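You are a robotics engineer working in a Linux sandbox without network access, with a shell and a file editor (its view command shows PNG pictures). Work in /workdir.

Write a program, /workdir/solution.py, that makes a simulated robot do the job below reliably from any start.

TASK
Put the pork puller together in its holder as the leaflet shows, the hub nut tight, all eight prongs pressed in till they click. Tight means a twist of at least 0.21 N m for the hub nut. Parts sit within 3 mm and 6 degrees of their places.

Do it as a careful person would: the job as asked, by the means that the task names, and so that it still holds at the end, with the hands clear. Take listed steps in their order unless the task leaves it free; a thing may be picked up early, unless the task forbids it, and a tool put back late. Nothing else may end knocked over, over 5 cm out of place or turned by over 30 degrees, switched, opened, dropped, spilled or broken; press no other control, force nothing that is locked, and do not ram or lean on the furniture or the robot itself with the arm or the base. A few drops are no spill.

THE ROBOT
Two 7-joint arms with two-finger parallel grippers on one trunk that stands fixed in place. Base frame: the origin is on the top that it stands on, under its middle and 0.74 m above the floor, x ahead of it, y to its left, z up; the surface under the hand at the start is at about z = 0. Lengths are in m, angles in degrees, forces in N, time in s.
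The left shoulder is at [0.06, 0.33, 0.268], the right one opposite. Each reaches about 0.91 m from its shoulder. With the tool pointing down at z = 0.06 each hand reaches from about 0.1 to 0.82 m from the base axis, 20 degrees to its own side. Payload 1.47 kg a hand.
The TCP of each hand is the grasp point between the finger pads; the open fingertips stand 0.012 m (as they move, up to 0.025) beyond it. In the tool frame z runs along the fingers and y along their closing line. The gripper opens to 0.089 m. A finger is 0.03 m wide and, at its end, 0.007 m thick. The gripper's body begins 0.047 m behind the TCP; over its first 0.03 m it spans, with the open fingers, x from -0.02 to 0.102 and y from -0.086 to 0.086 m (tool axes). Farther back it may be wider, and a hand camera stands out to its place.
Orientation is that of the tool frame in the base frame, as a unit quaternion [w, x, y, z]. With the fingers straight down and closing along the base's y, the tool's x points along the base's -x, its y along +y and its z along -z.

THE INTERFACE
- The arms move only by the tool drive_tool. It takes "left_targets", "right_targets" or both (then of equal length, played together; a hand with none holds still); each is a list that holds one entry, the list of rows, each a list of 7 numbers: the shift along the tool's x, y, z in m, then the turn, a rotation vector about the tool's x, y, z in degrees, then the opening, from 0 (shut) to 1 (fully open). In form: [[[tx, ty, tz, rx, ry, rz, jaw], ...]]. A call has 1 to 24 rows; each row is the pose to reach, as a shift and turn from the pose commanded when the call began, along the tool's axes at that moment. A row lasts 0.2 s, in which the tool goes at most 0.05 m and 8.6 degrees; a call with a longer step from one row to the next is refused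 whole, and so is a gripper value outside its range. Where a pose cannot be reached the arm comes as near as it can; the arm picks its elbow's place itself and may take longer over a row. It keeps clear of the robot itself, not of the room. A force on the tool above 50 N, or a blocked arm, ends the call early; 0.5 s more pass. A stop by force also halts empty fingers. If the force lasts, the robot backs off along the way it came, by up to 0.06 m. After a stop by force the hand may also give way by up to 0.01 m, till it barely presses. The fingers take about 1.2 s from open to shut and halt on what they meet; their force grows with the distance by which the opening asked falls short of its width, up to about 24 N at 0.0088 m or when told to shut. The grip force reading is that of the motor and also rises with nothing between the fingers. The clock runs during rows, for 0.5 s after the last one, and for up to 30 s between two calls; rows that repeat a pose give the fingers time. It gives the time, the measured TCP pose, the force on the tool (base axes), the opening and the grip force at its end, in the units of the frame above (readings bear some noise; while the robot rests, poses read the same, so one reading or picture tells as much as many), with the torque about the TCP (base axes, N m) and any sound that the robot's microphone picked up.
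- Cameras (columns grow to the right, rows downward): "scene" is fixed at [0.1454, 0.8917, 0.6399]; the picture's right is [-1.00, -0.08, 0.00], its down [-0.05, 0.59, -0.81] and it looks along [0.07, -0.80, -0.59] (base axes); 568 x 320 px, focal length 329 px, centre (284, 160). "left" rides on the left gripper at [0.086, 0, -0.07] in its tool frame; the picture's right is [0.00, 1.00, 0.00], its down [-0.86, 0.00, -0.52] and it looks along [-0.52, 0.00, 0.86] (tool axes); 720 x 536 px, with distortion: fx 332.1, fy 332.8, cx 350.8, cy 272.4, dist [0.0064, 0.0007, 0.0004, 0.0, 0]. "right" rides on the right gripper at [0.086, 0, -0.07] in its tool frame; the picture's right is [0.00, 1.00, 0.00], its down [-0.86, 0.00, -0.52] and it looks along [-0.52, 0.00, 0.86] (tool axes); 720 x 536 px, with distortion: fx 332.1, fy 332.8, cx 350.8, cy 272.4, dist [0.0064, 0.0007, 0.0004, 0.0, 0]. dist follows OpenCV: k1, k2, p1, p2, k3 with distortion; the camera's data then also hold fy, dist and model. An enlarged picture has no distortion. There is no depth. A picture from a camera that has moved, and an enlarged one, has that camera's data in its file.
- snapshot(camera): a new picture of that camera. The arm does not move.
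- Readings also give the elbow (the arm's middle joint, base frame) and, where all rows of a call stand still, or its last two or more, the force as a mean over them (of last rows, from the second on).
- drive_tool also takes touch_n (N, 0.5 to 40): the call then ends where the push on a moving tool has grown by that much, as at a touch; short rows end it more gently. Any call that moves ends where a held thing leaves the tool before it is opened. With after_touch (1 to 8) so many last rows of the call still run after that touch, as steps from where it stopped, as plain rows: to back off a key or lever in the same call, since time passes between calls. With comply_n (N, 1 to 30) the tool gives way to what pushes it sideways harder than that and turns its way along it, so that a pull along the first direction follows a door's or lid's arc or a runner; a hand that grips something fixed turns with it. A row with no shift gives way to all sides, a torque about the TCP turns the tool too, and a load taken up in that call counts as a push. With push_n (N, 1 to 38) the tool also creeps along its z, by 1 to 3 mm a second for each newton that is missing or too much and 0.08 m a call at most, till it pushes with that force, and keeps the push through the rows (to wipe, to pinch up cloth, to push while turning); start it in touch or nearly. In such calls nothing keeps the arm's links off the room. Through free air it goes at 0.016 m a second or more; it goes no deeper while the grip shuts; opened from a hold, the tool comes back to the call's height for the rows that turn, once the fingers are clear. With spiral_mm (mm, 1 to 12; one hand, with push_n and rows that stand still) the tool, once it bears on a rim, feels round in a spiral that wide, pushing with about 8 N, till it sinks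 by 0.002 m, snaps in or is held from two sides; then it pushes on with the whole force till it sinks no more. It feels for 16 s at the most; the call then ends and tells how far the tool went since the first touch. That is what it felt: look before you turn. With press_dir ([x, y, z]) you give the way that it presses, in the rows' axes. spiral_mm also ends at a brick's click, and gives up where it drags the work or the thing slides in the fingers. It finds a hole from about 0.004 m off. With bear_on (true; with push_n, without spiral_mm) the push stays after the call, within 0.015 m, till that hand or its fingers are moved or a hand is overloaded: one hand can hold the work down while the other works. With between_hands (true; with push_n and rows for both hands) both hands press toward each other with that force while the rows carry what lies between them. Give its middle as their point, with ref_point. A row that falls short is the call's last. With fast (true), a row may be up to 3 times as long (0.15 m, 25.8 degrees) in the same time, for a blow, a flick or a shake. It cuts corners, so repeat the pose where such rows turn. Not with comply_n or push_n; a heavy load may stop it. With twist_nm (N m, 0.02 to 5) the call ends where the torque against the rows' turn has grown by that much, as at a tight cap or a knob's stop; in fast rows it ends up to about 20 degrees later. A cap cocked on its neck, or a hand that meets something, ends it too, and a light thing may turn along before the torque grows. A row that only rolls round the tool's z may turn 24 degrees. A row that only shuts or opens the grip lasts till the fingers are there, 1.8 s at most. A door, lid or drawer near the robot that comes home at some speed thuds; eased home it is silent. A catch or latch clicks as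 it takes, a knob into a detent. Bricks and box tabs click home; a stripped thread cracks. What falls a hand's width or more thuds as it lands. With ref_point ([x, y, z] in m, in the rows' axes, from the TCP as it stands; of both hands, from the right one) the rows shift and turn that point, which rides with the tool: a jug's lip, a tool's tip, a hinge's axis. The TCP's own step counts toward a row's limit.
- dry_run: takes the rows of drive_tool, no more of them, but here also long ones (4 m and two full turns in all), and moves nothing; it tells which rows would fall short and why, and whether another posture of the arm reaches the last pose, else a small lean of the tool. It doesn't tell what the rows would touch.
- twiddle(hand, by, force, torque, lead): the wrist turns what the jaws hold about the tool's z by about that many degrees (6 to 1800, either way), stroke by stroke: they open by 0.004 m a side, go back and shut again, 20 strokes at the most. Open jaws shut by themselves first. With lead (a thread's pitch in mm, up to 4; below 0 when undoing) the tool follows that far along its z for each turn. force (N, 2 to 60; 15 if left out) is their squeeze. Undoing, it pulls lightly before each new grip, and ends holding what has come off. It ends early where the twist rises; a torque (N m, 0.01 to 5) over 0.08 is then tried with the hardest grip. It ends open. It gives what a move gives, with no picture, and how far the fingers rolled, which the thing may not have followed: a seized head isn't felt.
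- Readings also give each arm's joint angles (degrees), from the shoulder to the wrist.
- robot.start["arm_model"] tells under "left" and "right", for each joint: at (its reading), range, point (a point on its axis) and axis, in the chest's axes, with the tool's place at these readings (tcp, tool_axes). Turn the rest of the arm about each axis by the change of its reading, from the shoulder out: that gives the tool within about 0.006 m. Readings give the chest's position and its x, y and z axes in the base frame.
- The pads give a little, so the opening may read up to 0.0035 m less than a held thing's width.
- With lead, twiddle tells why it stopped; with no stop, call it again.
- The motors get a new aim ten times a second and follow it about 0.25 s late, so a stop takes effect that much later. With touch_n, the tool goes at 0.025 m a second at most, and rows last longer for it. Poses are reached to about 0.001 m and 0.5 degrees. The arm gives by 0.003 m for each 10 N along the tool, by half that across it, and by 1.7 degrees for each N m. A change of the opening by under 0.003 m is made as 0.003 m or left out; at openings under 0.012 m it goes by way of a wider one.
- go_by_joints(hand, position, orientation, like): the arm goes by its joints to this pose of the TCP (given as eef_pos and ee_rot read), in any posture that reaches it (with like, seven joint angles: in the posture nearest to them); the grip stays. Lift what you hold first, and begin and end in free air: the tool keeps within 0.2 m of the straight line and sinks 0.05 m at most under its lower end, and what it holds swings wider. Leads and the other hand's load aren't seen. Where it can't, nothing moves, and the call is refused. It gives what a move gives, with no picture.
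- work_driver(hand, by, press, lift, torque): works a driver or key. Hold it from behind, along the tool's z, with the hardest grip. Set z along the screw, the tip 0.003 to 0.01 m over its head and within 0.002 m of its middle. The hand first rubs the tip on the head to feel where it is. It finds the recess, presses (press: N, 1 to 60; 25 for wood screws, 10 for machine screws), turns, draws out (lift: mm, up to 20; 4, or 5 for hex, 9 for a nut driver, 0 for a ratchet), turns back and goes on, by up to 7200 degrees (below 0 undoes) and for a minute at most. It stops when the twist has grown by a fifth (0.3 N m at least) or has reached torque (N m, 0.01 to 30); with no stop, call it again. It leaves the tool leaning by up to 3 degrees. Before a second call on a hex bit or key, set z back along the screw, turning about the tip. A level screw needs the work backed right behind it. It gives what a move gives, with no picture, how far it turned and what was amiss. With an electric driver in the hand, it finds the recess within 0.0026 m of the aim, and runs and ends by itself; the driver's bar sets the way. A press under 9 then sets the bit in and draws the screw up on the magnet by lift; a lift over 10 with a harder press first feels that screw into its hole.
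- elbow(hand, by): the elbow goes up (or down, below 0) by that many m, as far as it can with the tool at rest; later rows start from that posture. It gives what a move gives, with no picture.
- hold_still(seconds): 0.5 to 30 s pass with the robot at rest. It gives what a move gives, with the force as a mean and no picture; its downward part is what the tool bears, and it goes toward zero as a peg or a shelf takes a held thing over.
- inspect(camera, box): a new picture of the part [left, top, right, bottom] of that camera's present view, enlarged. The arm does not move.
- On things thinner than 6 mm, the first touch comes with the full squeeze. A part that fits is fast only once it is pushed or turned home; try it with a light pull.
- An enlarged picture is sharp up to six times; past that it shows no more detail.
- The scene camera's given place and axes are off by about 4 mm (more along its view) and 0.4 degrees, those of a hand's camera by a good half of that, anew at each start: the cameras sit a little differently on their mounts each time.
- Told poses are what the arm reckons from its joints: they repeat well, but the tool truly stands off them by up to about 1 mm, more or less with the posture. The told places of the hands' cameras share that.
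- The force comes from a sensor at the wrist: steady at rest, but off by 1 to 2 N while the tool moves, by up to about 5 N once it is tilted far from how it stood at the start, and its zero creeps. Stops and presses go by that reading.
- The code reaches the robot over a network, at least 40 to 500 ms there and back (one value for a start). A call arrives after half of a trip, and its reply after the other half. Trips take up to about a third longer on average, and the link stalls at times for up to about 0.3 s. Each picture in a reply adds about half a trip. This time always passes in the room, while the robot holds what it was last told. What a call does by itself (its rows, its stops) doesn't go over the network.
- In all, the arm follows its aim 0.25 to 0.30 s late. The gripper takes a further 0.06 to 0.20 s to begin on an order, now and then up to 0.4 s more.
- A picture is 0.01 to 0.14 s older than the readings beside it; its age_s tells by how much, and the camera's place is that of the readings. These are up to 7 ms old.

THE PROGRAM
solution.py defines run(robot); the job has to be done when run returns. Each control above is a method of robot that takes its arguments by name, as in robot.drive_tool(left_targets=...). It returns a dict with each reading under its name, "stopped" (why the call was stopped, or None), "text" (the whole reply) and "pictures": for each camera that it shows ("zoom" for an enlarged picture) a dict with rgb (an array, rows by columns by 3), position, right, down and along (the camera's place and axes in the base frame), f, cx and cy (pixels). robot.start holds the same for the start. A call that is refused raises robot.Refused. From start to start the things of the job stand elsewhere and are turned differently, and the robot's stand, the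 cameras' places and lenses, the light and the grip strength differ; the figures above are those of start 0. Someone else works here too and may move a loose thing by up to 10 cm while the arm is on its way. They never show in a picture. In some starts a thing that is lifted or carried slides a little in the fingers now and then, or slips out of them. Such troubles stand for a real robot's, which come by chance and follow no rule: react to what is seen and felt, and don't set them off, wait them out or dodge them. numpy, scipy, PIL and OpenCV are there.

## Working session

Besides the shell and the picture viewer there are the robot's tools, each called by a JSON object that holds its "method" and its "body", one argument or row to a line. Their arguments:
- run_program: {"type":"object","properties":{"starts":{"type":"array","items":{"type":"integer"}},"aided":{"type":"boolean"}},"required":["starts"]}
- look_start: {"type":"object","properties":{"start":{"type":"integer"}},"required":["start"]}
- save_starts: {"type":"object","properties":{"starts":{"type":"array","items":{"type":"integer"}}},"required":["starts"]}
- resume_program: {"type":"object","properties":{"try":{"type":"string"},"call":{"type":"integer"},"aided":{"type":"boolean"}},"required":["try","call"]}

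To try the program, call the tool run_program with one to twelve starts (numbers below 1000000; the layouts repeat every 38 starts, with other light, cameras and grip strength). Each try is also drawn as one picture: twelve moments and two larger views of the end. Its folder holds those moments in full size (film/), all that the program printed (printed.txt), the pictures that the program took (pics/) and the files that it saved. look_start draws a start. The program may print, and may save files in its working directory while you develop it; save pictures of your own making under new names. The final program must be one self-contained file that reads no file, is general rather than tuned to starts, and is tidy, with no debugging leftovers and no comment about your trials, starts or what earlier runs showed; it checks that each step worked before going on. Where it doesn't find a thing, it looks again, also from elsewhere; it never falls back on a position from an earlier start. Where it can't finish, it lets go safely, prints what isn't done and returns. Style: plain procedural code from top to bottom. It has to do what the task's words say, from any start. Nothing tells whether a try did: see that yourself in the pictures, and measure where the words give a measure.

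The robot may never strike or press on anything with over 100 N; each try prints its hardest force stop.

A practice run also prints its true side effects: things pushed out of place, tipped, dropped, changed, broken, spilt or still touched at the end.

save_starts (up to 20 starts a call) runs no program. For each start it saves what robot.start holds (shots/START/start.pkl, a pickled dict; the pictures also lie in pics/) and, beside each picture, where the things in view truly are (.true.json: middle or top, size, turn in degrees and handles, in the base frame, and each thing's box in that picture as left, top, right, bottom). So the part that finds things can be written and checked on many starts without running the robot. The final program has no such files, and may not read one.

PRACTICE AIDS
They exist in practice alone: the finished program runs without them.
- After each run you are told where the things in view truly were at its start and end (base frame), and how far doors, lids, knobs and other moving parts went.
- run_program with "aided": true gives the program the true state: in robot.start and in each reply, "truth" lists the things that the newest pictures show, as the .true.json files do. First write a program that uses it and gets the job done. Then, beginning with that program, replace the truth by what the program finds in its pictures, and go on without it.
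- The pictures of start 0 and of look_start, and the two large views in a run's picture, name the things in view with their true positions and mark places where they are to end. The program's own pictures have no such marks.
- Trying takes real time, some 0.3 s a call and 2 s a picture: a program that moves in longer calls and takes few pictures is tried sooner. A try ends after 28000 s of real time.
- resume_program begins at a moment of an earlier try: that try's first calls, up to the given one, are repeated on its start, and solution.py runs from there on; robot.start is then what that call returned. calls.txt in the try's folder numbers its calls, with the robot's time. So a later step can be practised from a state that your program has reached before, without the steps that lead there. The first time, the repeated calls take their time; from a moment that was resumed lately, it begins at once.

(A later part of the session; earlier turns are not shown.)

```bash
cd /workdir; sed -n 1,500p src/f_task.py
```

```text
# ---------------------------------------------------------------- looking around

FURNITURE = ['leaflet', 'holder', 'rack']
LOOSE_PARTS = ['guard', 'disc', 'sleeve', 'nut']
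FAR_MERIT = 0.28
NEAR_MERIT = 0.36
TRACE = 0.16


def bodies(without=()):
    return [(SHAPES[name], pose) for name, pose in job.poses.items() if name not in without]


def loaded_rack():
    return SHAPES['rack'] + [solid for name in job.racked for solid in set_at(SHAPES[name], RACK_PLACES[name])]


def set_rack(pose):
    job.poses['rack'] = pose
    job.poses.update({name: chain(pose, standing(*np.array(RACK_PLACES[name]) * MM)) for name in job.racked})


def survey(bearings):
    views = []
    for hand in BASES:
        use(hand)
        set_fingers(hand, FULL_OPENING)
        for bearing in bearings:
            travel(hand, lookout(hand, bearing))
            views.append(with_colours(wide_view(hand)))
    return views


def recognise(names, views):
    """Notes where the views show those of the things that are missing. Of two in one place, the likelier counts."""
    found = [(name, merit, pose) for name in names if name not in job.poses
             for pose, merit in candidates(name, loaded_rack() if name == 'rack' else SHAPES[name], views, bodies())]
    for name, merit, pose in sorted(found, key=merit_of, reverse=True):
        if merit > FAR_MERIT and name not in job.poses and all(length(pose[0] - at[0]) > 0.025 for at in job.poses.values()):
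            log(f'find {name} {show(pose)} q{merit:.2f}')  #D
            job.poses[name] = pose
            if name == 'rack':
                set_rack(pose)


def find_things(names):
    """Looks the table over, again from other places if need be. Only the furniture has to be found here."""
    views = []
    for bearings in ((50, 8, -35), (70, 30, -14, -60)):
        if any(name not in job.poses for name in names):
            views += survey(bearings)
            recognise([name for name in names if name in FURNITURE], views)
            recognise([name for name in names if name in LOOSE_PARTS], views)
    missing = [name for name in FURNITURE if name not in job.poses]
    if missing:
        raise Setback('not found: ' + ', '.join(missing))


def in_sight(hand, tool, spots):
    """How well the hand's camera would see each of the spots with the tool at the pose."""
    mount, focal, centre, size = job.camera[hand]
    camera = chain(tool, mount)
    local = to_local(camera, spots)
    pixels = local[:, :2] / local[:, 2:] * focal + centre
    seen = ((pixels > 40) & (pixels < size - 40)).all(1)
    seen[seen] = unhidden(spots[seen], camera[0], [(finger_shape(FULL_OPENING), tool), *TRUNK, *bodies()])
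    return seen / np.maximum(length(local), 0.45)


def roomy_poses(hand, terms):
    """Those of the poses, given in the arm's terms, at which the open hand has room to spare."""
    poses = [arm_pose(hand, values) for values in terms]
    room = spare_room(hand, stacked(poses), hand_skin(FULL_OPENING), obstacles(hand))
    return [pose for pose, gaps in zip(poses, room) if gaps.min() > 8 * MM]


def look_round(spots, tried):
    """Three enlarged views from high up, chosen so that each spot shows in most of them, and from different sides.

    Their places are added to the list of those that have been tried.
    """
    options = [(hand, pose) for hand in BASES for pose in roomy_poses(hand, [
        [bearing * OUTWARD[hand], radius, 0.37, 0, lean, 0]
        for bearing in range(-60, 76, 15) for radius, lean in ((0.22, -31), (0.33, -31), (0.42, 0))])]
    sights = np.array([in_sight(hand, pose, spots) for hand, pose in options])
    eyes = np.array([chain(pose, job.camera[hand][0])[0] for hand, pose in options])
    wanted, views = np.ones(len(spots)), []
    for _ in range(3):
        novelty = np.min([np.ones(len(eyes)), *[length(eyes - eye) / 0.2 for eye in tried]], axis=0)
        best = np.argmax(sights @ wanted * novelty * [1 + 0.2 * (hand == job.hand) for hand, _ in options])
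        wanted[sights[best] > 0] *= 0.5
        tried.append(eyes[best])
        hand, pose = options[best]
        use(hand)
        set_fingers(hand, FULL_OPENING)
        travel(hand, pose)
        views.append(with_colours(close_view(hand, spots, 0.02)))
    return views


def look_closer(name, guess, grounds):
    """Measures a stray part in views of its own; tells whether it is there."""
    points = to_base(guess, skin(SHAPES[name], height_of(name) / 4))
    views = look_round(points[::len(points) // 60 + 1], [])
    log_search(name, views, guess[0])  #D
    cells = open_cells(points.mean(0), 0.03, job.poses['leaflet'])
    guesses = [guess, *likely_poses(name, views, job.poses, cells, grounds)[:4], *[flipped(name, guess)] * (name not in COLOURS)]
    pose, merit = max((fit_stray(name, guess, views, bodies()) for guess in guesses), key=merit_of)
    if merit > NEAR_MERIT:
        job.poses[name] = pose
        log_truth('found', job.hand, name)  #D
    return merit > NEAR_MERIT


def find_stray(name):
    """Searches the table and the top of the stack for a part. It may also be where it last stood, or in its seat."""
    if name not in job.lost:
        note_loss(name, seat_of(name), job.poses['holder'][0])
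    (last, places), grounds = job.lost[name], ground_heights(bodies())
    while places:
        place, tried = places.pop(0)
        on_stack = place[2] > 0
        cells = open_cells(place, 0.085 if on_stack else 0.16, job.poses['leaflet'])
        if not len(cells):
            continue
        few = tuple(cells[::len(cells) // 100 + 1].T)
        views = look_round(MAP[few] + grounds[0 if on_stack else 1][few][:, None] * UP, tried)
        log_search(name, views, place)  #D
        guesses = [last, seat_of(name), raised(seat_of(name), 0.016), *likely_poses(name, views, job.poses, cells, grounds)]
        found = sorted((fit_stray(name, guess, views, bodies()) for guess in guesses), key=merit_of, reverse=True)
        elsewhere = [result for result in found if length(result[0][0] - found[0][0][0]) > height_of(name)]
        if any(merit > FAR_MERIT and look_closer(name, pose, grounds) for pose, merit in found[:1] + elsewhere[:1]):
            return
    raise Setback(f'the {name} is nowhere to be seen')


def wrist_sweep(hand, height):
    """Poses over the holder, or nearly so, through which the wrist can roll as far as may be."""
    bearing, radius = arm_terms(hand, job.poses['holder'])[:2]
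    sweeps = []
    for aside, above in product((0, 0.03, 0.06, 0.09), (0, 0.05)):
        reach = min(radius, 0.57) + aside * np.sign(0.38 - radius)
        poses = [arm_pose(hand, [bearing, reach, height + above, 0, 0, roll]) for roll in range(-120, 121, 10)]
        roomy = spare_room(hand, stacked(poses), hand_skin(FULL_OPENING), obstacles(hand)).min(1) > 6 * MM
        stretches = np.split(np.flatnonzero(roomy), np.flatnonzero(np.diff(np.flatnonzero(roomy)) > 1) + 1)
        sweeps += [(len(numbers) - 60 * (aside + above), [poses[k] for k in numbers]) for numbers in stretches if len(numbers)]
    return max(sweeps, key=lambda sweep: sweep[0], default=(0, []))[1]


def calibrate(hand):
    """Finds how the camera truly sits on the hand, from views of the holder with the wrist turned."""
    use(hand)
    holder, low, high = job.poses['holder'], wrist_sweep(hand, 0.11), wrist_sweep(hand, 0.22)
    views, marks, pixels = [], [], []
    for share, poses in ((0, high), (0.05, low), (0.5, low), (0.95, low), (1, high)):
        order = np.argsort(abs(np.linspace(0, 1, len(poses)) - share))
        pose = next((poses[k] for k in order if in_reach(hand, poses[k])), None)
        if pose is None or not persist(1, travel, hand, pose):
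            continue
        view = close_view(hand, holder[0], 0.085)
        seen, merit = fit([view], SHAPES['holder'], holder, [10, 10, 4, 0.5, 0.5, 3], [12, 12, 0, 0, 0, 2],
                          others=bodies(['holder']))
        if merit > 0.4:
            views.append(view)
            marks.append(to_local(seen, visible_edges(view, SHAPES['holder'], seen)[0]))
            pixels.append(project(view, to_base(seen, marks[-1])))
    if len(views) < 3:
        raise Setback(f'the {hand} camera did not get a good look at the holder')

    def solved(values):
        return (values[:3], turn(values[3:6])), shifted(holder, [*values[6:8], 0, 0, 0, values[8]], (holder[0], np.eye(3)))

    def misfit(values):
        error, place = solved(values * spread)
        moved = [SimpleNamespace(**{**vars(view), 'pose': chain(view.pose, error)}) for view in views]
        misses = [project(view, to_base(place, mark)) - seen for view, mark, seen in zip(moved, marks, pixels)]
        return np.r_[np.vstack(misses).ravel() * 0.1, values]

    spread = np.array([2.5 * MM] * 3 + [0.3] * 3 + [10 * MM, 10 * MM, 3])
    result = least_squares(misfit, np.zeros(9))
    job.mount_error[hand], place = solved(result.x * spread)
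    log(f'calibrate {hand} {(result.x * spread)[:3] / MM} {(result.x * spread)[3:6]} {show(place)} rms {10 * np.std(result.fun[:-9]):.2f}')  #D
    if job.calibrated:
        job.offset[hand] = holder[0] - place[0]
        job.aim[hand] = job.aim[hand][0] + job.offset[hand], job.aim[hand][1]
    else:
        job.poses['holder'] = place
    job.calibrated.append(hand)


# ---------------------------------------------------------------- choosing a grip

def grip_rule(lows, body, width, approach, release, entry, spins=range(0, 360, 15)):
    """In mm: heights for the fingers' lowest corner over the foot of the standing part, the stretch of the lying part that
    can be gripped, its width, the openings to come and to let go with, and how deep it goes in; then the sides to grip it from."""
    sizes = dict(lows=lows, body=body, width=width, approach=approach, release=release, entry=entry)
    return SimpleNamespace(spins=spins, **{key: np.multiply(value, MM) for key, value in sizes.items()})


GRIPS = {'shaft': grip_rule([96, 114], [60, 136], 12, 36, 36, 35.5),
         'guard': grip_rule([10], [], 32, 56, 52, 98),
         'sleeve': grip_rule([14, 22], [0, 36], 24, 44, 42, 76),
         'disc': grip_rule([11], [], 28, 37, 37, 40, range(45, 360, 90)),
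         'nut': grip_rule([4, 8], [0, 18], 28, 48, 42, 9.5),
         **{name: grip_rule([20, 32], [0, 43], 12, 32, 22, 10) for name in PRONGS[:4]},
         **{name: grip_rule([30, 52], [0, 65], 12, 32, 22, 10) for name in PRONGS[4:]}}
SEATS = {'shaft': 16 * MM, 'guard': 74 * MM, 'sleeve': 96 * MM, 'disc': 132 * MM, 'nut': 162.5 * MM}
STEPS = [*SEATS, *PRONGS]
NUT_DOWN = 156 * MM


def seat_of(name):
    """The pose that the part takes when it is put in its place."""
    if name in PRONGS:
        kind, _, number = name.split()
        return chain(job.poses['disc'], standing(*np.array([*SOCKETS[kind][int(number) - 1], 6]) * MM))
    base = job.poses['holder'][0] if name == 'shaft' else to_base(job.poses['shaft'], UP * height_of('shaft'))
    return standing(*base[:2], SEATS[name], yaw_of(job.poses['holder']))


def set_disc(pose):
    job.poses['disc'] = pose
    job.poses.update({name: seat_of(name) for name in PRONGS if name in job.placed})


def spun(pose, spin):
    return chain(pose, standing(0, 0, 0, spin))


def tool_on(name, lean, low, depth=None):
    """The tool's pose in the part's frame. With a depth, the fingers reach only so far past a lying part's axis."""
    axes, cos, sin = turn([0, lean, 0]) * [1, -1, -1], np.cos(np.radians(lean)), abs(np.sin(np.radians(lean)))
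    past = 10 * MM * sin if depth is None else depth - 16 * MM * cos
    return np.array([-np.sign(lean) * past, 0, low + 16 * MM * sin]) - axes[:, 2] * fingertip(GRIPS[name].width), axes


def cross_grips(name):
    """Grips across a lying part from either end, with the pads' deepest corner anywhere along it.

    Only with the tool halfway between upright and level can the part then be stood on the table.
    """
    (start, end), middle, radius, grips = GRIPS[name].body, height_of(name) / 2, GRIPS[name].width / 2, []
    for corner, lean, depth in product(np.arange(start + 2 * MM, end + 0.025, 7 * MM), (88, -88, 74, -74, 60, -60, 45, -45),
                                       np.unique(np.round([radius - 0.8 * MM, radius - 3 * MM, radius / 2], 4))):
        slope = abs(np.radians(lean))
        held = np.clip([corner - min(depth * np.tan(slope), 0.032), corner + depth / np.tan(slope)], start, end)
        if np.ptp(held) > 4 * MM:
            tool, cost = tool_on(name, lean, corner - 0.032 * np.sin(slope), depth), 0.04 / depth + 0.06 / np.ptp(held)
            bonus = 18 * (abs(lean) == 45 and corner > 0.022 and name != 'shaft')
            grips += [(cost + 150 * abs(held.mean() - middle) - bonus, tool),
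                      (cost + 150 * abs(start + end - held.mean() - middle) - bonus * (name == 'sleeve'),
                       chain(((start + end) * UP, turn([180, 0, 0])), tool))]
    return grips


def end_grips(name):
    """Grips from end to end of a lying part, for one that has rolled against something."""
    height = height_of(name)
    return [(8 + 40 / depth + abs(offset) / 2, (np.array([fingertip(height) - depth * MM, offset * MM, height / 2]),
                                                turn([0, -90, 0]) @ turn(UP * side)))
            for side, offset, depth in product((-90, 90), (0, 6, -6, 12, -12), (2.5, 4.5, 9))]


def grip_styles(name, to_seat):
    """Ways to hold the part as it now rests: a cost and the tool's pose on it, by the width that it has there."""
    rule, tilt = GRIPS[name], tilt_of(job.poses[name])
    styles, lying = {rule.width: []}, tilt > 30 and len(rule.body)
    if tilt < 70 or not lying:
        styles[rule.width] += [(8 * k + max(lean / 3, -lean / 2), tool_on(name, lean, low))
                               for k, low in enumerate(rule.lows if name in job.lost else rule.lows[:1])
                               for lean in (0, 10, 20, 30, 40, -12, -24, -35, -45, -58)]
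    if lying and (name == 'shaft' or not to_seat):
        styles[rule.width] += cross_grips(name)
    if lying and not to_seat and height_of(name) < 0.08:
        styles[height_of(name)] = end_grips(name)
    return {width: grips for width, grips in styles.items() if grips}


def drawn_back(name):
    """A part that lies, or stands close under the stack, is drawn out along the fingers. All else goes straight up."""
    pose = job.poses[name]
    gaps = [distance(shape, to_local(place, pose[0])) for shape, place, _ in eaves(name)]
    return tilt_of(pose) > 30 or (pose[0][2] < 0.0125 and min(gaps, default=1) < 0.03)


def way_out(axes, back):
    """Two shifts by which the tool leaves a grip: up between its fingers, then back or on up."""
    across = axes[..., 1]
    up = unit(UP - across * across[..., 2:])
    return (0.012 * up, 0.012 * up - 0.06 * axes[..., 2]) if back else (0.04 * up, 0.07 * up)


def way_into_open(name):
    """The level shift that takes the lifted part out from under the stack."""
    points = to_base(raised(job.poses[name], 0.012), skin(SHAPES[name], 6 * MM))
    shifts = [(unit((points.mean(0) - job.poses['holder'][0]) * [1, 1, 0]) * step, np.eye(3)) for step in np.arange(0, 0.1, 0.005)]
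    return shifts[(gaps_left(stacked(shifts), points, eaves(name)) > 3 * MM).all(1).argmax()][0]


def awkwardness(hand, poses, points, things, back=False, leeway=0):
    """How tight things are for the tool at each of the poses and on its way out; endless where it doesn't fit."""
    places, axes = poses
    room, (first, last) = np.full((len(places), len(things) + 1), ROOMY), way_out(axes, back)
    room[:, -1] = np.where(axes[:, 2, 2] < -0.05, np.minimum(arm_posture(hand, poses)[0], ROOMY), -1)
    for shift, cloud in ((0, points[::29]), (0, points), (first, points), ((first + last) / 2, points), (last, points)):
        fits = (room.min(1) > -leeway) & (room[:, -1] > 0)
        room[fits] = np.minimum(room[fits], spare_room(hand, ((places + shift)[fits], axes[fits]), cloud, things))
    costs = 10 * ((1 - room / ROOMY) ** 2).sum(1) - 8 / MM * np.minimum(room.min(1), 0)
    for place, failed in (pose for owner, pose in job.mishaps if owner == hand):
        likeness = np.maximum((axes * failed).sum((1, 2)) - 2.4, 0) / 0.6
        costs += (length(places - place) < 0.15) * (3 + 12 * likeness)
    return np.where((room.min(1) > -leeway) & (room[:, -1] > 0), costs, np.inf)


def pick_costs(name, hand, tools, points, leeway):
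    """How awkward it is to take the part with the tool at each of the poses, and to bring it out into the open."""
    back, out, things = drawn_back(name), way_into_open(name), obstacles(hand, [name])
    costs = awkwardness(hand, tools, points, things, back, leeway)
    fits = np.flatnonzero(costs < np.inf)
    places, axes = tools[0][fits], tools[1][fits]
    near, far = way_out(axes, back)
    blocked = (gaps_left((places + far * back, axes), points, eaves(name)) < 0).any(1)
    for shift in (near, far) if out.any() else ():
        blocked |= spare_room(hand, (places + shift + out, axes), points, things).min(1) < -leeway
    costs[fits[blocked]] = np.inf
    return costs


def put_costs(name, hand, tools, points, on_shaft, leeway=0):
    return awkwardness(hand, tools, points, obstacles(hand, [*STEPS[:STEPS.index(name)] * on_shaft, name]), leeway=leeway)


def grip_plans(name, seat):
    """Plans to take the part, those with most room first. If it is only to be moved aside, they may be tight."""
    rule, here, plans = GRIPS[name], job.poses[name], []
    spins = np.array(rule.spins) + (round(heading(here[1][2])) if tilt_of(here) > 30 and name != 'disc' else 0)
    barred = np.where((spins - spins[:, None]) % 90 * (name in KEYED), np.inf, 0)
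    for hand, (width, grips) in product(BASES, grip_styles(name, bool(seat)).items()):
        picks, puts = ([chain(part, tool) for (_, tool), part in product(grips, [spun(pose, spin) for spin in spins])]
                       for pose in (here, seat or here))
        reach = length(here[0] - BASES[hand]) ** 2 + length((seat or here)[0] - BASES[hand]) ** 2
        costs = np.array([[cost + 5 * reach] * len(spins) for cost, _ in grips])[:, :, None] + barred
        if seat:
            points = hand_skin(rule.release, width)
            costs += put_costs(name, hand, stacked(puts), points, name in SEATS).reshape(len(grips), 1, -1)
        put_spins, costs = costs.argmin(2).ravel(), costs.min(2).ravel()
        for extra, play in [(0, rule.approach - rule.width), (5, 7 * MM)][:1 + (name in job.lost)]:
            opening = min(width + play, FULL_OPENING)
            totals = costs + extra + pick_costs(name, hand, stacked(picks), hand_skin(opening, width), 0 if seat else 1.3 * MM)
            plans += [SimpleNamespace(cost=totals[k], hand=hand, width=width, opening=opening, tool=picks[k],
                                      on_part=chain(inverse(here), picks[k]), at_seat=puts[k - k % len(spins) + put_spins[k]])
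                      for k in np.flatnonzero(totals < np.inf)]
    return sorted(plans, key=lambda plan: plan.cost)


def choose_grip(name, seat=None):
    """The best plan that the robot itself finds in reach, or None."""
    plans = grip_plans(name, seat)
    for count, plan in enumerate(plans[:40]):
        use(plan.hand)
        if in_reach(plan.hand, plan.tool) and (not seat or in_reach(plan.hand, plan.at_seat)):
            log_plan(name, seat, plan, count, len(plans))  #D
            return plan
    log(f'no plan of {len(plans)}')  #D
    return None


def choose_place(hand, places, opening, extras=0):
    """Of the places for the held part, the number of the one at which the hand has most room; or None."""
    tools = [chain(place, inverse(job.grip)) for place in places]
    on_shaft = bool(length((places[0][0] - job.poses['holder'][0])[:2]) < 0.02)
    costs = put_costs(job.held, hand, stacked(tools), hand_skin(opening, job.width), on_shaft, 1.5 * MM) + extras
    return next((k for k in np.argsort(costs)[:24] if costs[k] < np.inf and in_reach(hand, tools[k])), None)


# ---------------------------------------------------------------- taking a part

def lose(name):
    """Forgets where a thing was, and gives up the attempt."""
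    pose = job.poses.pop(name)
    for carried in job.racked if name == 'rack' else ():
        del job.poses[carried]
    job.racked = [other for other in job.racked if other != name]
    job.placed = [other for other in job.placed if other != name]
    note_loss(name, pose, pose[0])
    raise mishap(f'the {name} is not where it was')


def shows_countersink(view, pose):
    """The nut's thread starts only at the countersunk end of its bore, which belongs at the bottom."""
    return fit([view], [turned([(5.25, 18)])], pose, [0.25, 0.25, 0.25, 0, 0, 0])[1] > FAR_MERIT


def spot_part(hand, name, search):
    """Measures the part where it is thought to rest, with the rack if it stands in that."""
    pose = job.poses[name]
    ends = ends_of(name, pose)
    if name in job.racked:
        view = close_view(hand, ends, 0.03 + search * MM)
        ranges = [search, search, 0, 0, 0, search / 4]
        rack, merit = fit([view], loaded_rack(), job.poses['rack'], ranges, ranges, (pose[0], np.eye(3)),
                          bodies(['rack', *job.racked]))
        if merit < FAR_MERIT:
            lose('rack')
        set_rack(rack)
        if fit([view], SHAPES[name], job.poses[name], [0.3, 0.3, 0.3, 0.3, 0.3, 0], others=bodies([name]))[1] < TRACE:
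            lose(name)
        return
    view = close_view(hand, ends, radius_of(name) + (search + 4) * MM)
    askew = tilt_of(pose) > 0.1
    spin = search / 2 * (name == 'disc' or tilt_of(pose) > 30)
    spread, ranges = [search, search, 0.5, askew, askew, spin], [search, search, 0, 0, 0, spin]
    seen, merit = fit([view], SHAPES[name], pose, spread, ranges, (ends.mean(0), np.eye(3)), bodies([name]))
    if name in PRONGS and tilt_of(pose) > 30:
        other, other_merit = fit([view], SHAPES[name], flipped(name, seen), [3, 3, 0.5, 1, 1, 2], [4, 4, 0, 0, 0, 2],
                                 (ends.mean(0), np.eye(3)), bodies([name]))
        if other_merit > max(merit + 0.08, NEAR_MERIT):
            job.poses[name] = other
            raise Setback(f'the {name} lies the other way round')
    if merit < (NEAR_MERIT if name in COLOURS else FAR_MERIT):
        lose(name)
    job.poses[name] = seen
    if name == 'nut' and tilt_of(seen) < 30 and shows_countersink(view, seen):
        job.poses[name] = flipped(name, seen)
        raise Setback('the nut stands upside down')


def shut_on(name, plan):
    """With the open fingers round the part, measures it once more and grips it."""
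    hand = plan.hand
    spot_part(hand, name, 3)
    tool = chain(job.poses[name], plan.on_part)
    if length(tool[0] - measured(hand)[0]) > 0.8 * MM:
        trim(hand, tool, to_base(tool, 0.02 * UP))
    set_fingers(hand, 0)
    job.width, job.opening = opening_of(hand), plan.opening
    if not (5 * MM if name in PRONGS else plan.width - 3.5 * MM) < job.width < plan.width + 3.5 * MM:
        raise mishap(f'the fingers did not close on the {name}')
    job.held, job.origin, job.taken_at, job.trips = name, job.poses.pop(name), measured(hand), 0
    job.grip = chain(inverse(measured(hand)), job.origin)
    job.grip[0][1] -= ends_of(name, job.grip)[:, 1].mean()
    job.racked = [other for other in job.racked if other != name]
    log_truth('gripped', hand, name)  #D


def take(name, plan):
    """Grips the part and brings it out into the open. Where that fails, the hand comes out by the same way."""
    hand, shifts = plan.hand, way_out(plan.tool[1], drawn_back(name))
    set_fingers(hand, plan.opening)
    travel(hand, (plan.tool[0] + shifts[1], plan.tool[1]))
    spot_part(hand, name, 12)
    tool = chain(job.poses[name], plan.on_part)
    if pick_costs(name, hand, stacked([tool]), hand_skin(plan.opening, plan.width), 1.6 * MM)[0] == np.inf:
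        raise Setback(f'the {name} needs another grip')
    (near, far), out = ((tool[0] + shift, tool[1]) for shift in shifts), way_into_open(name)
    trim(hand, far, to_base(far, 0.02 * UP))
    try:
        if not drive(hand, [near, tool], touch_n=4) and length(measured(hand)[0] - tool[0]) > 2 * MM:
            raise mishap(f'the fingers did not get down to the {name}')
        shut_on(name, plan)
        drive(hand, [near], touch_n=15)
        if opening_of(hand) < job.width - 1.5 * MM:
            set_down(hand)
            note_loss(name, job.poses.pop(name), job.origin[0])
            raise mishap(f'the {name} slid through the fingers')
        drive(hand, [(place + out, axes) for place, axes in [near] * bool(out.any()) + [far]], touch_n=15)
    except Setback:
        set_fingers(hand, plan.opening)
        for pose in (near, far):
            drive(hand, [pose], touch_n=6)
        raise


def set_down(hand):
    """Lowers the held part, which is over the place where it is to be left, till it rests, and lets go."""
    name = job.held
    drive(hand, [raised(chain(job.origin, inverse(job.grip)), -1 * MM)], touch_n=3)
    job.held, job.poses[name] = None, job.origin
    set_fingers(hand, job.opening)


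def openness(spots, without=()):
    """How far each spot is from the things that hinder a hand."""
    gaps = [distance(shape, to_local(pose, spots)) for shape, pose in bodies(without)]
    gaps += [length((spots - place)[..., :2]) - 0.12 for place in (*BASES.values(), 0, job.poses['holder'][0])]
    return np.min(gaps, axis=0)


def free_spots(name, hand):
    """Places on the table in easy reach, with room all round and near where the held part was; and their costs."""
    spots = np.array([(x, y, 0.02) for x in np.arange(0.18, 0.47, 0.04) for y in np.arange(-0.6, 0.61, 0.04)])
    spots = spots[length(spots - BASES[hand]) < 0.56]
    gaps = openness(spots) - max(radius_of(name), height_of(name) / 2)
    costs, best = 15 * length(spots - job.origin[0]) - 150 * np.minimum(gaps, 0.08), []
    for k in np.argsort(costs):
        if gaps[k] > 0.02 and len(best) < 10 and all(length(spots[k] - spots[other]) > 0.06 for other in best):
            best.append(k)
    return spots[best], costs[best]
```

```bash
cd /workdir; sed -n 500,1020p src/f_task.py
```

```text
def standing_up_costs(name, hand, places):
    """How awkward it would be to take the part from where it lies at each of the places, so as to stand it up."""
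    costs, low = [], max(height_of(name) / 2 - 0.022, 0)
    for lean, roll in ((45, 180), (-45, 0)):
        level = [(pose[0], turn(UP * heading(pose[1][:, 2])) @ turn([0, 90, 0]) @ turn(UP * roll)) for pose in places]
        tools = stacked([chain(pose, tool_on(name, lean, low, 3 * MM)) for pose in level])
        costs.append(awkwardness(hand, tools, hand_skin(GRIPS[name].approach, GRIPS[name].width), obstacles(hand), True))
    return np.min([*costs, np.full(len(places), 60)], axis=0)


def resting_place(name, hand):
    """Where to leave the held part: upright on a free spot, else lying there, else back where it was taken."""
    flat, lying = laid_flat(name, job.origin), tilt_of(job.origin) > 45
    flat = spun((flat[0] - ends_of(name, flat).mean(0) * [1, 1, 0], flat[1]), heading(flat[1][2]) - heading(-job.grip[1][2]))
    spots, costs = free_spots(name, hand)
    for rest in [standing(0, 0)] * (name != 'shaft') + [flat] * bool(lying):
        lift = max(0.8 * MM - lowest_finger(chain(rest, inverse(job.grip)), job.width), 0)
        places = [chain(standing(*spot[:2], lift, yaw), rest) for spot in spots for yaw in range(0, 360, 15)]
        if places and (rest is flat or lift < radius_of(name) / 3):
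            extras = np.repeat(costs, 24) + (standing_up_costs(name, hand, places) if rest is flat else 0)
            best = choose_place(hand, places, job.opening, extras)
            if best is not None:
                return places[best], lift
    return chain(job.taken_at, job.grip), 0


def lay_aside(hand):
    name = job.held
    if name == 'sleeve' and job.grip[1][2, 2] > 0.3:
        job.grip = flipped(name, job.grip)
    job.origin, lift = resting_place(name, hand)
    log(f'aside {name} to {show(job.origin)} axis {job.origin[1][:, 2]} lift {lift / MM:.1f}')  #D
    travel(hand, raised(chain(job.origin, inverse(job.grip)), 0.025))
    set_down(hand)
    job.poses[name] = raised(job.origin, -lift)
    drive(hand, [raised(job.aim[hand], 0.06)])


def shove_cost(name, shift):
    """A shove should take the part into the open, without running it into something."""
    lines = np.linspace(*ends_of(name, job.poses[name]), 9) + shift * np.linspace(0.1, 1, 10)[:, None, None]
    gaps = np.min([distance(shape, to_local(pose, lines)) for shape, pose in bodies([name]) + TRUNK], axis=0)
    blocked = np.maximum.accumulate(gaps.min(1) < 2 * MM).mean()
    return 40 * blocked - 500 * np.minimum(openness(lines[-1] * [1, 1, 0] + 0.05 * UP, [name]), 0.06).mean()


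def nudge_plans(name, hand, way):
    """Plans to shove the part this way with the shut fingertips: the cost, and the tool's poses at the start and the end.

    The face that meets the part has to be steep, or it would jam it against the ground.
    """
    ends, points, radius = ends_of(name, job.poses[name]), hand_skin(0), GRIPS[name].width / 2
    axes = np.array([turn(UP * azimuth) @ turn([0, tilt, 0]) @ turn(UP * roll) * [1, -1, -1]
                     for azimuth, tilt, roll in product(range(0, 360, 15), (10, 22, 31, 38, 45), range(0, 360, 90))])
    axes = axes[abs(axes[:, :, 2] @ way + 0.14) < 0.42]
    tips = skin(finger_shape(0)[:2], 1.5 * MM) @ axes.transpose(0, 2, 1)
    lowest = np.array([[*tip[tip[:, 2] < tip[:, 2].min() + 6 * MM, :2].mean(0), tip[:, 2].min()] for tip in tips])
    marks = np.linspace(*ends, 7)[1:-1] if abs(unit(ends[1] - ends[0]) @ way) < 0.5 else [ends[np.argmin(ends @ way)]]
    spots = np.array([mark - way * (radius + back * MM) + UP * (rise * MM - radius * length(job.poses[name][1][:2, 2]))
                      for mark, back, rise in product(marks, (4, 9, 20), (1.8, 6.5))])
    starts = (spots[:, None] - lowest).reshape(-1, 3), np.tile(axes, (len(spots), 1, 1))
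    costs = awkwardness(hand, starts, points, obstacles(hand), True, 1 * MM) / 3 + np.repeat([0, 6] * (len(spots) // 2), len(axes))
    best, plans = np.argsort(costs)[:min(np.isfinite(costs).sum(), 300)], []
    starts, costs = (starts[0][best], starts[1][best]), costs[best]
    for travel_length in (0.03, 0.05, 0.07, 0.095):
        shift = way * travel_length
        costs = costs + awkwardness(hand, (starts[0] + shift, starts[1]), points, obstacles(hand, [name]), True, 1 * MM) / 20
        plans += [(costs[k] + shove_cost(name, shift - 0.01 * way), hand, (starts[0][k], starts[1][k]), shift)
                  for k in np.argsort(costs)[:3] if costs[k] < np.inf]
    return plans


def all_nudges(name):
    """The part is slid along its axis or rolled across it."""
    along = heading(job.poses[name][1][:, 2])
    ways = [np.array([*around(1, along + angle), 0]) for angle in range(0, 360, 90)]
    return sorted((plan for hand, way in product(BASES, ways) for plan in nudge_plans(name, hand, way)), key=lambda plan: plan[0])


def nudge(name):
    """Shoves a part that the fingers cannot get round. It then has to be looked for again."""
    for cost, hand, start, shift in all_nudges(name):
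        use(hand)
        end = start[0] + shift, start[1]
        if in_reach(hand, start) and in_reach(hand, end):
            break
    else:
        raise Setback(f'no way to reach the {name}')
    log(f'nudge {name} cost {cost:.1f} {hand} from {show(start)} by {(end[0] - start[0]) / MM}')  #D
    near, far = way_out(start[1], True)
    set_fingers(hand, 0)
    travel(hand, (start[0] + far, start[1]))
    if drive(hand, [(start[0] + near, start[1]), start], touch_n=4) or length(measured(hand)[0] - start[0]) < 3 * MM:
        drive(hand, [end], touch_n=4)
    place = job.aim[hand][0]
    drive(hand, [(place + shift + unit(start[0] - end[0]) * 3 * MM, start[1]) for shift in (0, near, far)], touch_n=8)
    job.poses[name] = job.poses[name][0] + (place - start[0]) * [1, 1, 0], job.poses[name][1]
    lose(name)


def move_aside(name):
    if not job.held:
        plan = choose_grip(name)
        if plan is None or plan.cost > 80:
            nudge(name)
        take(name, plan)
    spot_held(job.hand, held_view(job.hand))
    lay_aside(job.hand)


def hemmed_in(name):
    """Tells whether it would be much harder to get at the part once those before it are on the holder."""
    real = dict(job.poses)
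    for earlier in STEPS[:STEPS.index(name)]:
        job.poses[earlier] = seat_of(earlier)
    seat = seat_of(name)
    later, job.poses = grip_plans(name, seat), real
    now = grip_plans(name, seat)
    return not later or bool(now) and later[0].cost > now[0].cost + 7


def make_room(name):
    """Moves the part aside if the growing stack would hem it in."""
    if not job.held and name not in job.poses:
        find_stray(name)
    if job.held or hemmed_in(name):
        move_aside(name)


# ---------------------------------------------------------------- putting a part in

def pad_frame(tool, part):
    """A frame in the middle of where the pads bear on the part, with z along the part and y across the fingers."""
    axis = to_local(tool, np.linspace(*ends_of(job.held, part), 80))
    outside = distance([block((-16, 16), (-9, 9), (-5, 25))], axis)
    across, along = tool[1][:, 1], part[1][:, 2]
    return to_base(tool, axis[outside <= outside.min()].mean(0)), np.c_[np.cross(across, along), across, along]


def spot_held(hand, view):
    """Measures how the held part now sits in the fingers. It may have slid down or swung, unless held by its ends."""
    name, tool = job.held, measured(hand)
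    if abs(job.grip[1][1, 2]) > 0.7:
        return
    part, twist = chain(tool, job.grip), 3 * (name == 'disc')
    pads, lay = pad_frame(tool, part), tilt_of(job.origin) > 30
    pose, merit = fit([view], SHAPES[name], part, [1.2, 0.8, 1.2, 0.5, 1, twist], [2, 1.5, 2, 0, 2, twist], pads, bodies())
    tries = [(raised(part, -slide * MM), [0.4, 0.8, 3, 0.5, 2, twist], [0, 1.5, 8, 0, 8, twist]) for slide in (6, 20, 34)]
    if lay or merit < FAR_MERIT:
        tries += [(shifted(part, np.array([0, 0, 0, 0, swing, 0]), pads), [1.5, 0.8, 3, 0.5, 3, twist], [0, 1.5, 5, 0, 3, twist])
                  for swing in range(-48, 49, 6)]
    others = [fit([view], SHAPES[name], start, spread, search, (pads[0], pad_frame(tool, start)[1]), bodies())
              for start, spread, search in tries]
    if max(map(merit_of, others)) > max(merit + 0.08, 0.4):
        pose, merit = max(others, key=merit_of)
    log_slide(part, pose, pads, merit)  #D
    if merit > FAR_MERIT:
        job.grip = chain(inverse(tool), pose)


def spot_square(hand, view):
    """Measures how the square end of the held shaft is turned."""
    part = chain(measured(hand), job.grip)
    seen, merit = fit_roll([view], 'shaft', part, bodies())
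    if merit > fit([view], SHAPES['shaft'], part, [0.5, 0.5, 0, 0, 0, 0], None, part, bodies())[1] + 0.02:
        roll = yaw_of(chain(inverse(part), seen))
        job.grip, job.origin = spun(job.grip, roll), spun(job.origin, roll)
        log(f'   roll {roll:.1f}')  #D


def held_view(hand, points=()):
    name, part = job.held, chain(measured(hand), job.grip)
    return close_view(hand, [*ends_of(name, part), *points], max(radius_of(name) + 2 * MM, 0.025))


def spot_seat(hand, view, name):
    """Measures the holder, the shaft's tip or the disc anew, whichever is to take the part."""
    base = 'holder' if name == 'shaft' else 'disc' if name in PRONGS else 'shaft'
    others = bodies([base]) + [(SHAPES[name], chain(measured(hand), job.grip))]
    frame = (seat_of(name)[0] + UP * GRIPS[name].entry, np.eye(3))
    spread = [1.5, 1.5, 0.7, 0, 0, 0.2] if base == 'holder' else [1.5, 1.5, 0.7, 0.3, 0.3, 1.5 * (base == 'disc')]
    pose, merit = fit([view], SHAPES[base], job.poses[base], spread, [3, 3, 0, 0, 0, 0], frame, others)
    if base != 'disc':
        if merit > NEAR_MERIT:
            job.poses[base] = pose
        return
    if merit < NEAR_MERIT:
        pose, merit = max((fit([view], SHAPES[base], spun(job.poses[base], yaw), [2, 2, 0.7, 0, 0, 5], [3, 3, 0, 0, 0, 6],
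                               others=others) for yaw in range(-40, 41, 10)), key=merit_of)
    if merit < NEAR_MERIT:
        raise Setback(f'the socket for the {name} cannot be made out')
    set_disc(pose)


def push(hand, force, shifts=np.zeros((5, 3)), **options):
    """Pushes straight down with the force while the tool goes through the shifts."""
    axes = job.aim[hand][1]
    rows = [[*np.round(shift @ axes, 6).tolist(), 0, 0, 0, job.jaw[hand]] for shift in shifts]
    note_reply(job.robot.drive_tool(**{hand + '_targets': [rows]}, push_n=force, press_dir=(-UP @ axes).tolist(), **options))
    log(f'   push {force} {show(measured(hand))} F{job.reading[hand + "_ft_force"]} {job.heard}')  #D
    job.aim[hand] = measured(hand)
    check_hold(hand)


def feel_for_hole(hand):
    """Feels round under a light push; tells whether the held part is then in a hole."""
    push(hand, 6, spiral_mm=3)
    return clicked() or 'two sides' in (job.reading['stopped'] or '')


def clicked():
    return any('snap' in sound or 'click' in sound for sound in job.heard)


def press_home(hand, forces):
    """Presses on a prong, harder and harder and rocking it a little, till it clicks; then eases off.

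    Under load the arm bends away from its base, so it is led toward the base by as much.
    """
    inward = (BASES[hand] - job.aim[hand][0]) * [1, 1, 0]
    lead = 0.17 * MM * np.outer([0.25, 0.5, 0.75, 1, 1], inward / length(inward))
    loops = [(*around(1.2 * MM * (1 + k // 8), 45 * k), 0) for k in range(16)] + [(0, 0, 0)] * 2
    last = 0
    for force in forces:
        if not clicked():
            push(hand, force, lead * (force - last))
            last = force
        if not clicked():
            push(hand, force, np.array(loops))
    push(hand, 1, -lead * last)


def set_upright(name, hand):
    """Leads a clicked prong back to its place over the holder, since the shaft tilts and turns in its play."""
    holder, disc = job.poses['holder'], job.poses['disc']
    askew = wrap(yaw_of(disc) - yaw_of(holder), 90)
    set_disc(standing(*holder[0][:2], disc[0][2], yaw_of(disc) - askew * (abs(askew) < 5)))
    shift = (seat_of(name)[0] - chain(measured(hand), job.grip)[0]) * [1, 1, 0]
    log(f'   upright {shift / MM}')  #D
    if length(shift) < 5 * MM:
        drive(hand, [(job.aim[hand][0] + shift, job.aim[hand][1])])


def put(name, hand):
    """Carries the held part to its place, sets it in, and lets go.

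    The guard slides the last bit by itself, as the hand would meet the shaft's tip.
    """
    rule, short = GRIPS[name], 24 * MM if name == 'guard' else 0
    unsure = name == 'shaft' and name in job.lost

    def tool_at(height):
        return chain(chain(seat_of(name), standing(0, 0, height, spin)), inverse(job.grip))

    def is_in():
        depth = rule.entry - to_local(seat_of(name), chain(measured(hand), job.grip)[0])[2]
        log(f'   depth {depth / MM:.1f} of {rule.entry / MM:.1f}')  #D
        return depth > max(rule.entry - short - 6 * MM, 5 * MM)

    view = held_view(hand, [chain(measured(hand), job.grip)[0] - 0.03 * UP])
    spot_held(hand, view)
    if unsure:
        spot_square(hand, view)
    spins = range(0, 360, 90 if name in KEYED else 15)
    best = choose_place(hand, [spun(seat_of(name), spin) for spin in spins], rule.release)
    job.trips += 1
    if best is None or job.trips > 3:
        lay_aside(hand)
        raise Setback(f'the {name} cannot be put in as it is held')
    spin = spins[best]
    travel(hand, tool_at(rule.entry + 0.03))
    for twist in (0, 6, -12):
        mouth = seat_of(name)[0] + UP * rule.entry
        view = held_view(hand, [mouth])
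        spot_held(hand, view)
        if name not in ('guard', 'disc'):
            spot_seat(hand, view, name)
        spin += twist * unsure
        log_truth('above', hand, name)  #D
        trim(hand, tool_at(rule.entry + 4 * MM), mouth)
        drive(hand, [tool_at(short or -2 * MM)], touch_n=4)
        if not is_in():
            feel_for_hole(hand)
        if is_in() and name in PRONGS:
            press_home(hand, [15])
        if is_in() and (name not in PRONGS or clicked() or feel_for_hole(hand)):
            break
        drive(hand, [tool_at(rule.entry + 0.03)])
    else:
        lay_aside(hand)
        raise mishap(f'the {name} does not go in')
    if job.reading[hand + '_ft_force'][2] > 4:
        push(hand, 1)
    if name in PRONGS and clicked():
        set_upright(name, hand)
    job.held, job.poses[name] = None, seat_of(name)
    set_fingers(hand, rule.release)
    top = job.poses[name][0][2] + max(height_of(name), rule.entry)
    drive(hand, [raised(job.aim[hand], top + 0.012 - lowest_finger(job.aim[hand], rule.release))])


def measure_seated(name, hand, heights=(0,)):
    """Measures a placed part, trying it so many mm higher; returns its pose, or None if it isn't there."""
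    pose = job.poses[name]
    ends = to_base(pose, [0 * UP, (height_of(name) + max(heights) * MM) * UP])
    view = close_view(hand, ends, max(radius_of(name) + 2 * MM, 0.03))
    spin = 3 * (name == 'disc')
    seen, merit = max((fit([view], SHAPES[name], raised(pose, height * MM), [0.5, 0.5, 3, 0.5, 0.5, spin],
                           [0, 0, 8, 0, 0, spin], others=bodies([name])) for height in heights), key=merit_of)
    log_truth('placed', hand, name)  #D
    return seen if merit > NEAR_MERIT else None


def check_seat(name, hand):
    """Makes sure that the part is down on its seat; if it hangs above that, it is to be taken again."""
    seen = measure_seated(name, hand, (0, 14, 28))
    if seen is None:
        lose(name)
    if seen[0][2] > SEATS[name] + 3 * MM:
        job.poses[name] = seen
        raise Setback(f'the {name} has not gone down to its seat')
    if name == 'disc':
        job.poses[name] = standing(*job.poses[name][0], yaw_of(seen))


def fell_into_place(name):
    """Tells whether a part that was lost has come to rest in its seat, and notes it there if so."""
    pose, seat = job.poses[name], seat_of(name)
    off, askew = pose[0] - seat[0], name == 'disc' and abs(wrap(yaw_of(pose) - yaw_of(seat), 90)) > 3
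    if length(off[:2]) > 4 * MM or off[2] > 5 * MM or tilt_of(pose) > 10 or askew:
        return False
    job.poses[name] = standing(*seat[0], yaw_of(pose)) if name == 'disc' else seat
    return True


# ---------------------------------------------------------------- making it fast

def onto_nut(hand):
    """Brings the open fingers round the nut, upright and with the wrist in the middle of its range."""
    def tool_at(height):
        return arm_pose(hand, [*arm_terms(hand, raised(chain(job.poses['nut'], tool_on('nut', 0, GRIPS['nut'].lows[0])), height))[:5], 0])

    set_fingers(hand, GRIPS['nut'].release)
    travel(hand, tool_at(0.025))
    seen = measure_seated('nut', hand)
    if seen is None:
        lose('nut')
    job.poses['nut'] = standing(*seen[0])
    trim(hand, tool_at(0.025), seen[0] + 0.025 * UP)
    if not drive(hand, [tool_at(0)], touch_n=4):
        raise Setback('the fingers did not get down to the nut')


def off_nut(hand):
    job.aim[hand] = measured(hand)
    set_fingers(hand, GRIPS['nut'].release)
    drive(hand, [raised(job.aim[hand], 0.03)])


def stands_twist(hand):
    """Turns the nut on with the hardest grip, and tells whether it stands a good deal more than is asked."""
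    set_fingers(hand, 0)
    rows = [[0, 0, 0, 0, 0, 1.5 * k, 0] for k in range(1, 25)]
    note_reply(job.robot.drive_tool(**{hand + '_targets': [rows]}, twist_nm=0.26))
    return 'torque grew' in (job.reading['stopped'] or '')


def tighten(hand):
    """Runs the nut down and tightens it. Where it binds before it is down, it is backed off and started again."""
    stopped = False
    for _ in range(9):
        onto_nut(hand)
        down = job.poses['nut'][0][2] < NUT_DOWN + 2 * MM
        if stopped and down and stands_twist(hand):
            off_nut(hand)
            return
        if stopped and not down:
            note_reply(job.robot.twiddle(hand=hand, by=-200, force=24, lead=-1.25))
            stopped = False
        else:
            note_reply(job.robot.twiddle(hand=hand, by=1800, force=15, torque=0.3, lead=1.25))
            stopped = bool(job.reading['stopped'])
        log('   twiddle ' + job.reading['text'].split('fingers rolled')[-1].replace('\n', ' ') + show(measured(hand)))  #D
        off_nut(hand)
    raise Setback('the nut does not get tight')


def press_tip(name, hand):
    """Presses a prong that stands in its socket home with the shut fingertips."""
    top = to_base(job.poses[name], UP * height_of(name))
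    goal = top + 0.025 * UP, arm_pose(hand, arm_terms(hand, measured(hand)) * [1, 1, 1, 0, 0, 1])[1]
    travel(hand, raised(goal, 0.015))
    set_fingers(hand, 0)
    trim(hand, raised(goal, 0.008), top + 0.008 * UP)
    if drive(hand, [raised(goal, -0.004)], touch_n=3):
        lose(name)
    press_home(hand, [18, 26, 34])
    drive(hand, [raised(job.aim[hand], 0.02)])
    if not clicked():
        raise Setback(f'the {name} did not click')


# ---------------------------------------------------------------- the job

PATIENCE = 1500


def pick_up(name):
    """Takes the part so that it can be put in; if it rests badly for that, moves it aside first."""
    for _ in range(4):
        plan = choose_grip(name, seat_of(name))
        if plan:
            take(name, plan)
            return
        move_aside(name)
    raise Setback(f'no way to put in the {name}')


def fit_part(name):
    """Does what is left to do for the part."""
    if name not in job.placed and not job.held:
        if name not in job.poses and name in job.racked:
            find_things(['rack'])
        if name not in job.poses:
            find_stray(name)
        if not fell_into_place(name):
            job.heard = []
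            pick_up(name)
    if job.held:
        put(name, job.hand)
        if name not in PRONGS:
            check_seat(name, job.hand)
    job.placed.append(name)
    job.mishaps = []
    if name == 'nut':
        tighten(job.hand)
    if name in PRONGS and not clicked():
        press_tip(name, job.hand)


def get_ready():
    for hand in BASES:
        drive(hand, [raised(job.aim[hand], 0.38 - job.aim[hand][0][2])])
    for hand in BASES:
        reset_arm(hand)
    find_things(FURNITURE + LOOSE_PARTS)
    for hand in ('right', 'left'):
        if hand not in job.calibrated:
            calibrate(hand)


def back_off():
    """Lets go of anything but the part that is being carried, and lifts the hand."""
    hand = job.hand
    if not job.held and job.jaw[hand] == 0:
        set_fingers(hand, opening_of(hand) + 0.012)
    job.aim[hand] = measured(hand)
    drive(hand, [raised(job.aim[hand], np.clip(0.37 - job.aim[hand][0][2], 0, 0.06))], touch_n=10)


def persist(tries, action, *arguments):
    """Does the action, afresh after each setback but not for ever; tells whether it came through."""
    deadline = job.reading['time_s'] + PATIENCE
    for attempt in range(tries):
        if job.reading['time_s'] > deadline:
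            break
        try:
            if attempt:
                back_off()
            action(*arguments)
            return True
        except (Setback, job.robot.Refused) as trouble:
            print(f'Setback: {trouble}')
            log(f'SETBACK {trouble}')  #D
    return False


def leave():
    """Puts back what may still be held, and takes both hands clear."""
    if job.held:
        lay_aside(job.hand)
    back_off()
    for hand in sorted(BASES, key=lambda hand: hand != job.hand):
        park(hand)


def begin(robot):
    job.robot, job.reading, job.heard, job.mishaps = robot, robot.start, [], []
    job.poses, job.racked, job.calibrated, job.placed = {}, list(RACK_PLACES), [], []
    job.held, job.hand, job.goal, job.lost = None, 'left', None, {}
    job.offset = {hand: np.zeros(3) for hand in BASES}
    job.mount_error = {hand: standing(0, 0) for hand in BASES}
    job.jaw = {hand: 1 for hand in BASES}
    job.aim = {hand: measured(hand) for hand in BASES}
    job.camera = {}
    for hand in BASES:
        picture = robot.start['pictures'][hand]
        job.camera[hand] = (chain(inverse(measured(hand)), told_camera(picture)), picture['f'],
                            (picture['cx'], picture['cy']), np.array(picture['rgb'].shape[1::-1]))


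def run(robot):
    begin(robot)
    undone = list(STEPS)
    undone = [name for name in undone if name not in job.placed]  #D
    if persist(3, get_ready):
        for name in ('sleeve', 'disc', 'nut'):
            persist(4, make_room, name)
        while undone and persist(16, fit_part, undone[0]):
            undone.pop(0)
    if not persist(3, leave):
        print('Not done: taking the hands clear')
    print('Not done: ' + ', '.join(undone) if undone else 'The pork puller is together: nut tight, eight prongs clicked in.')
```

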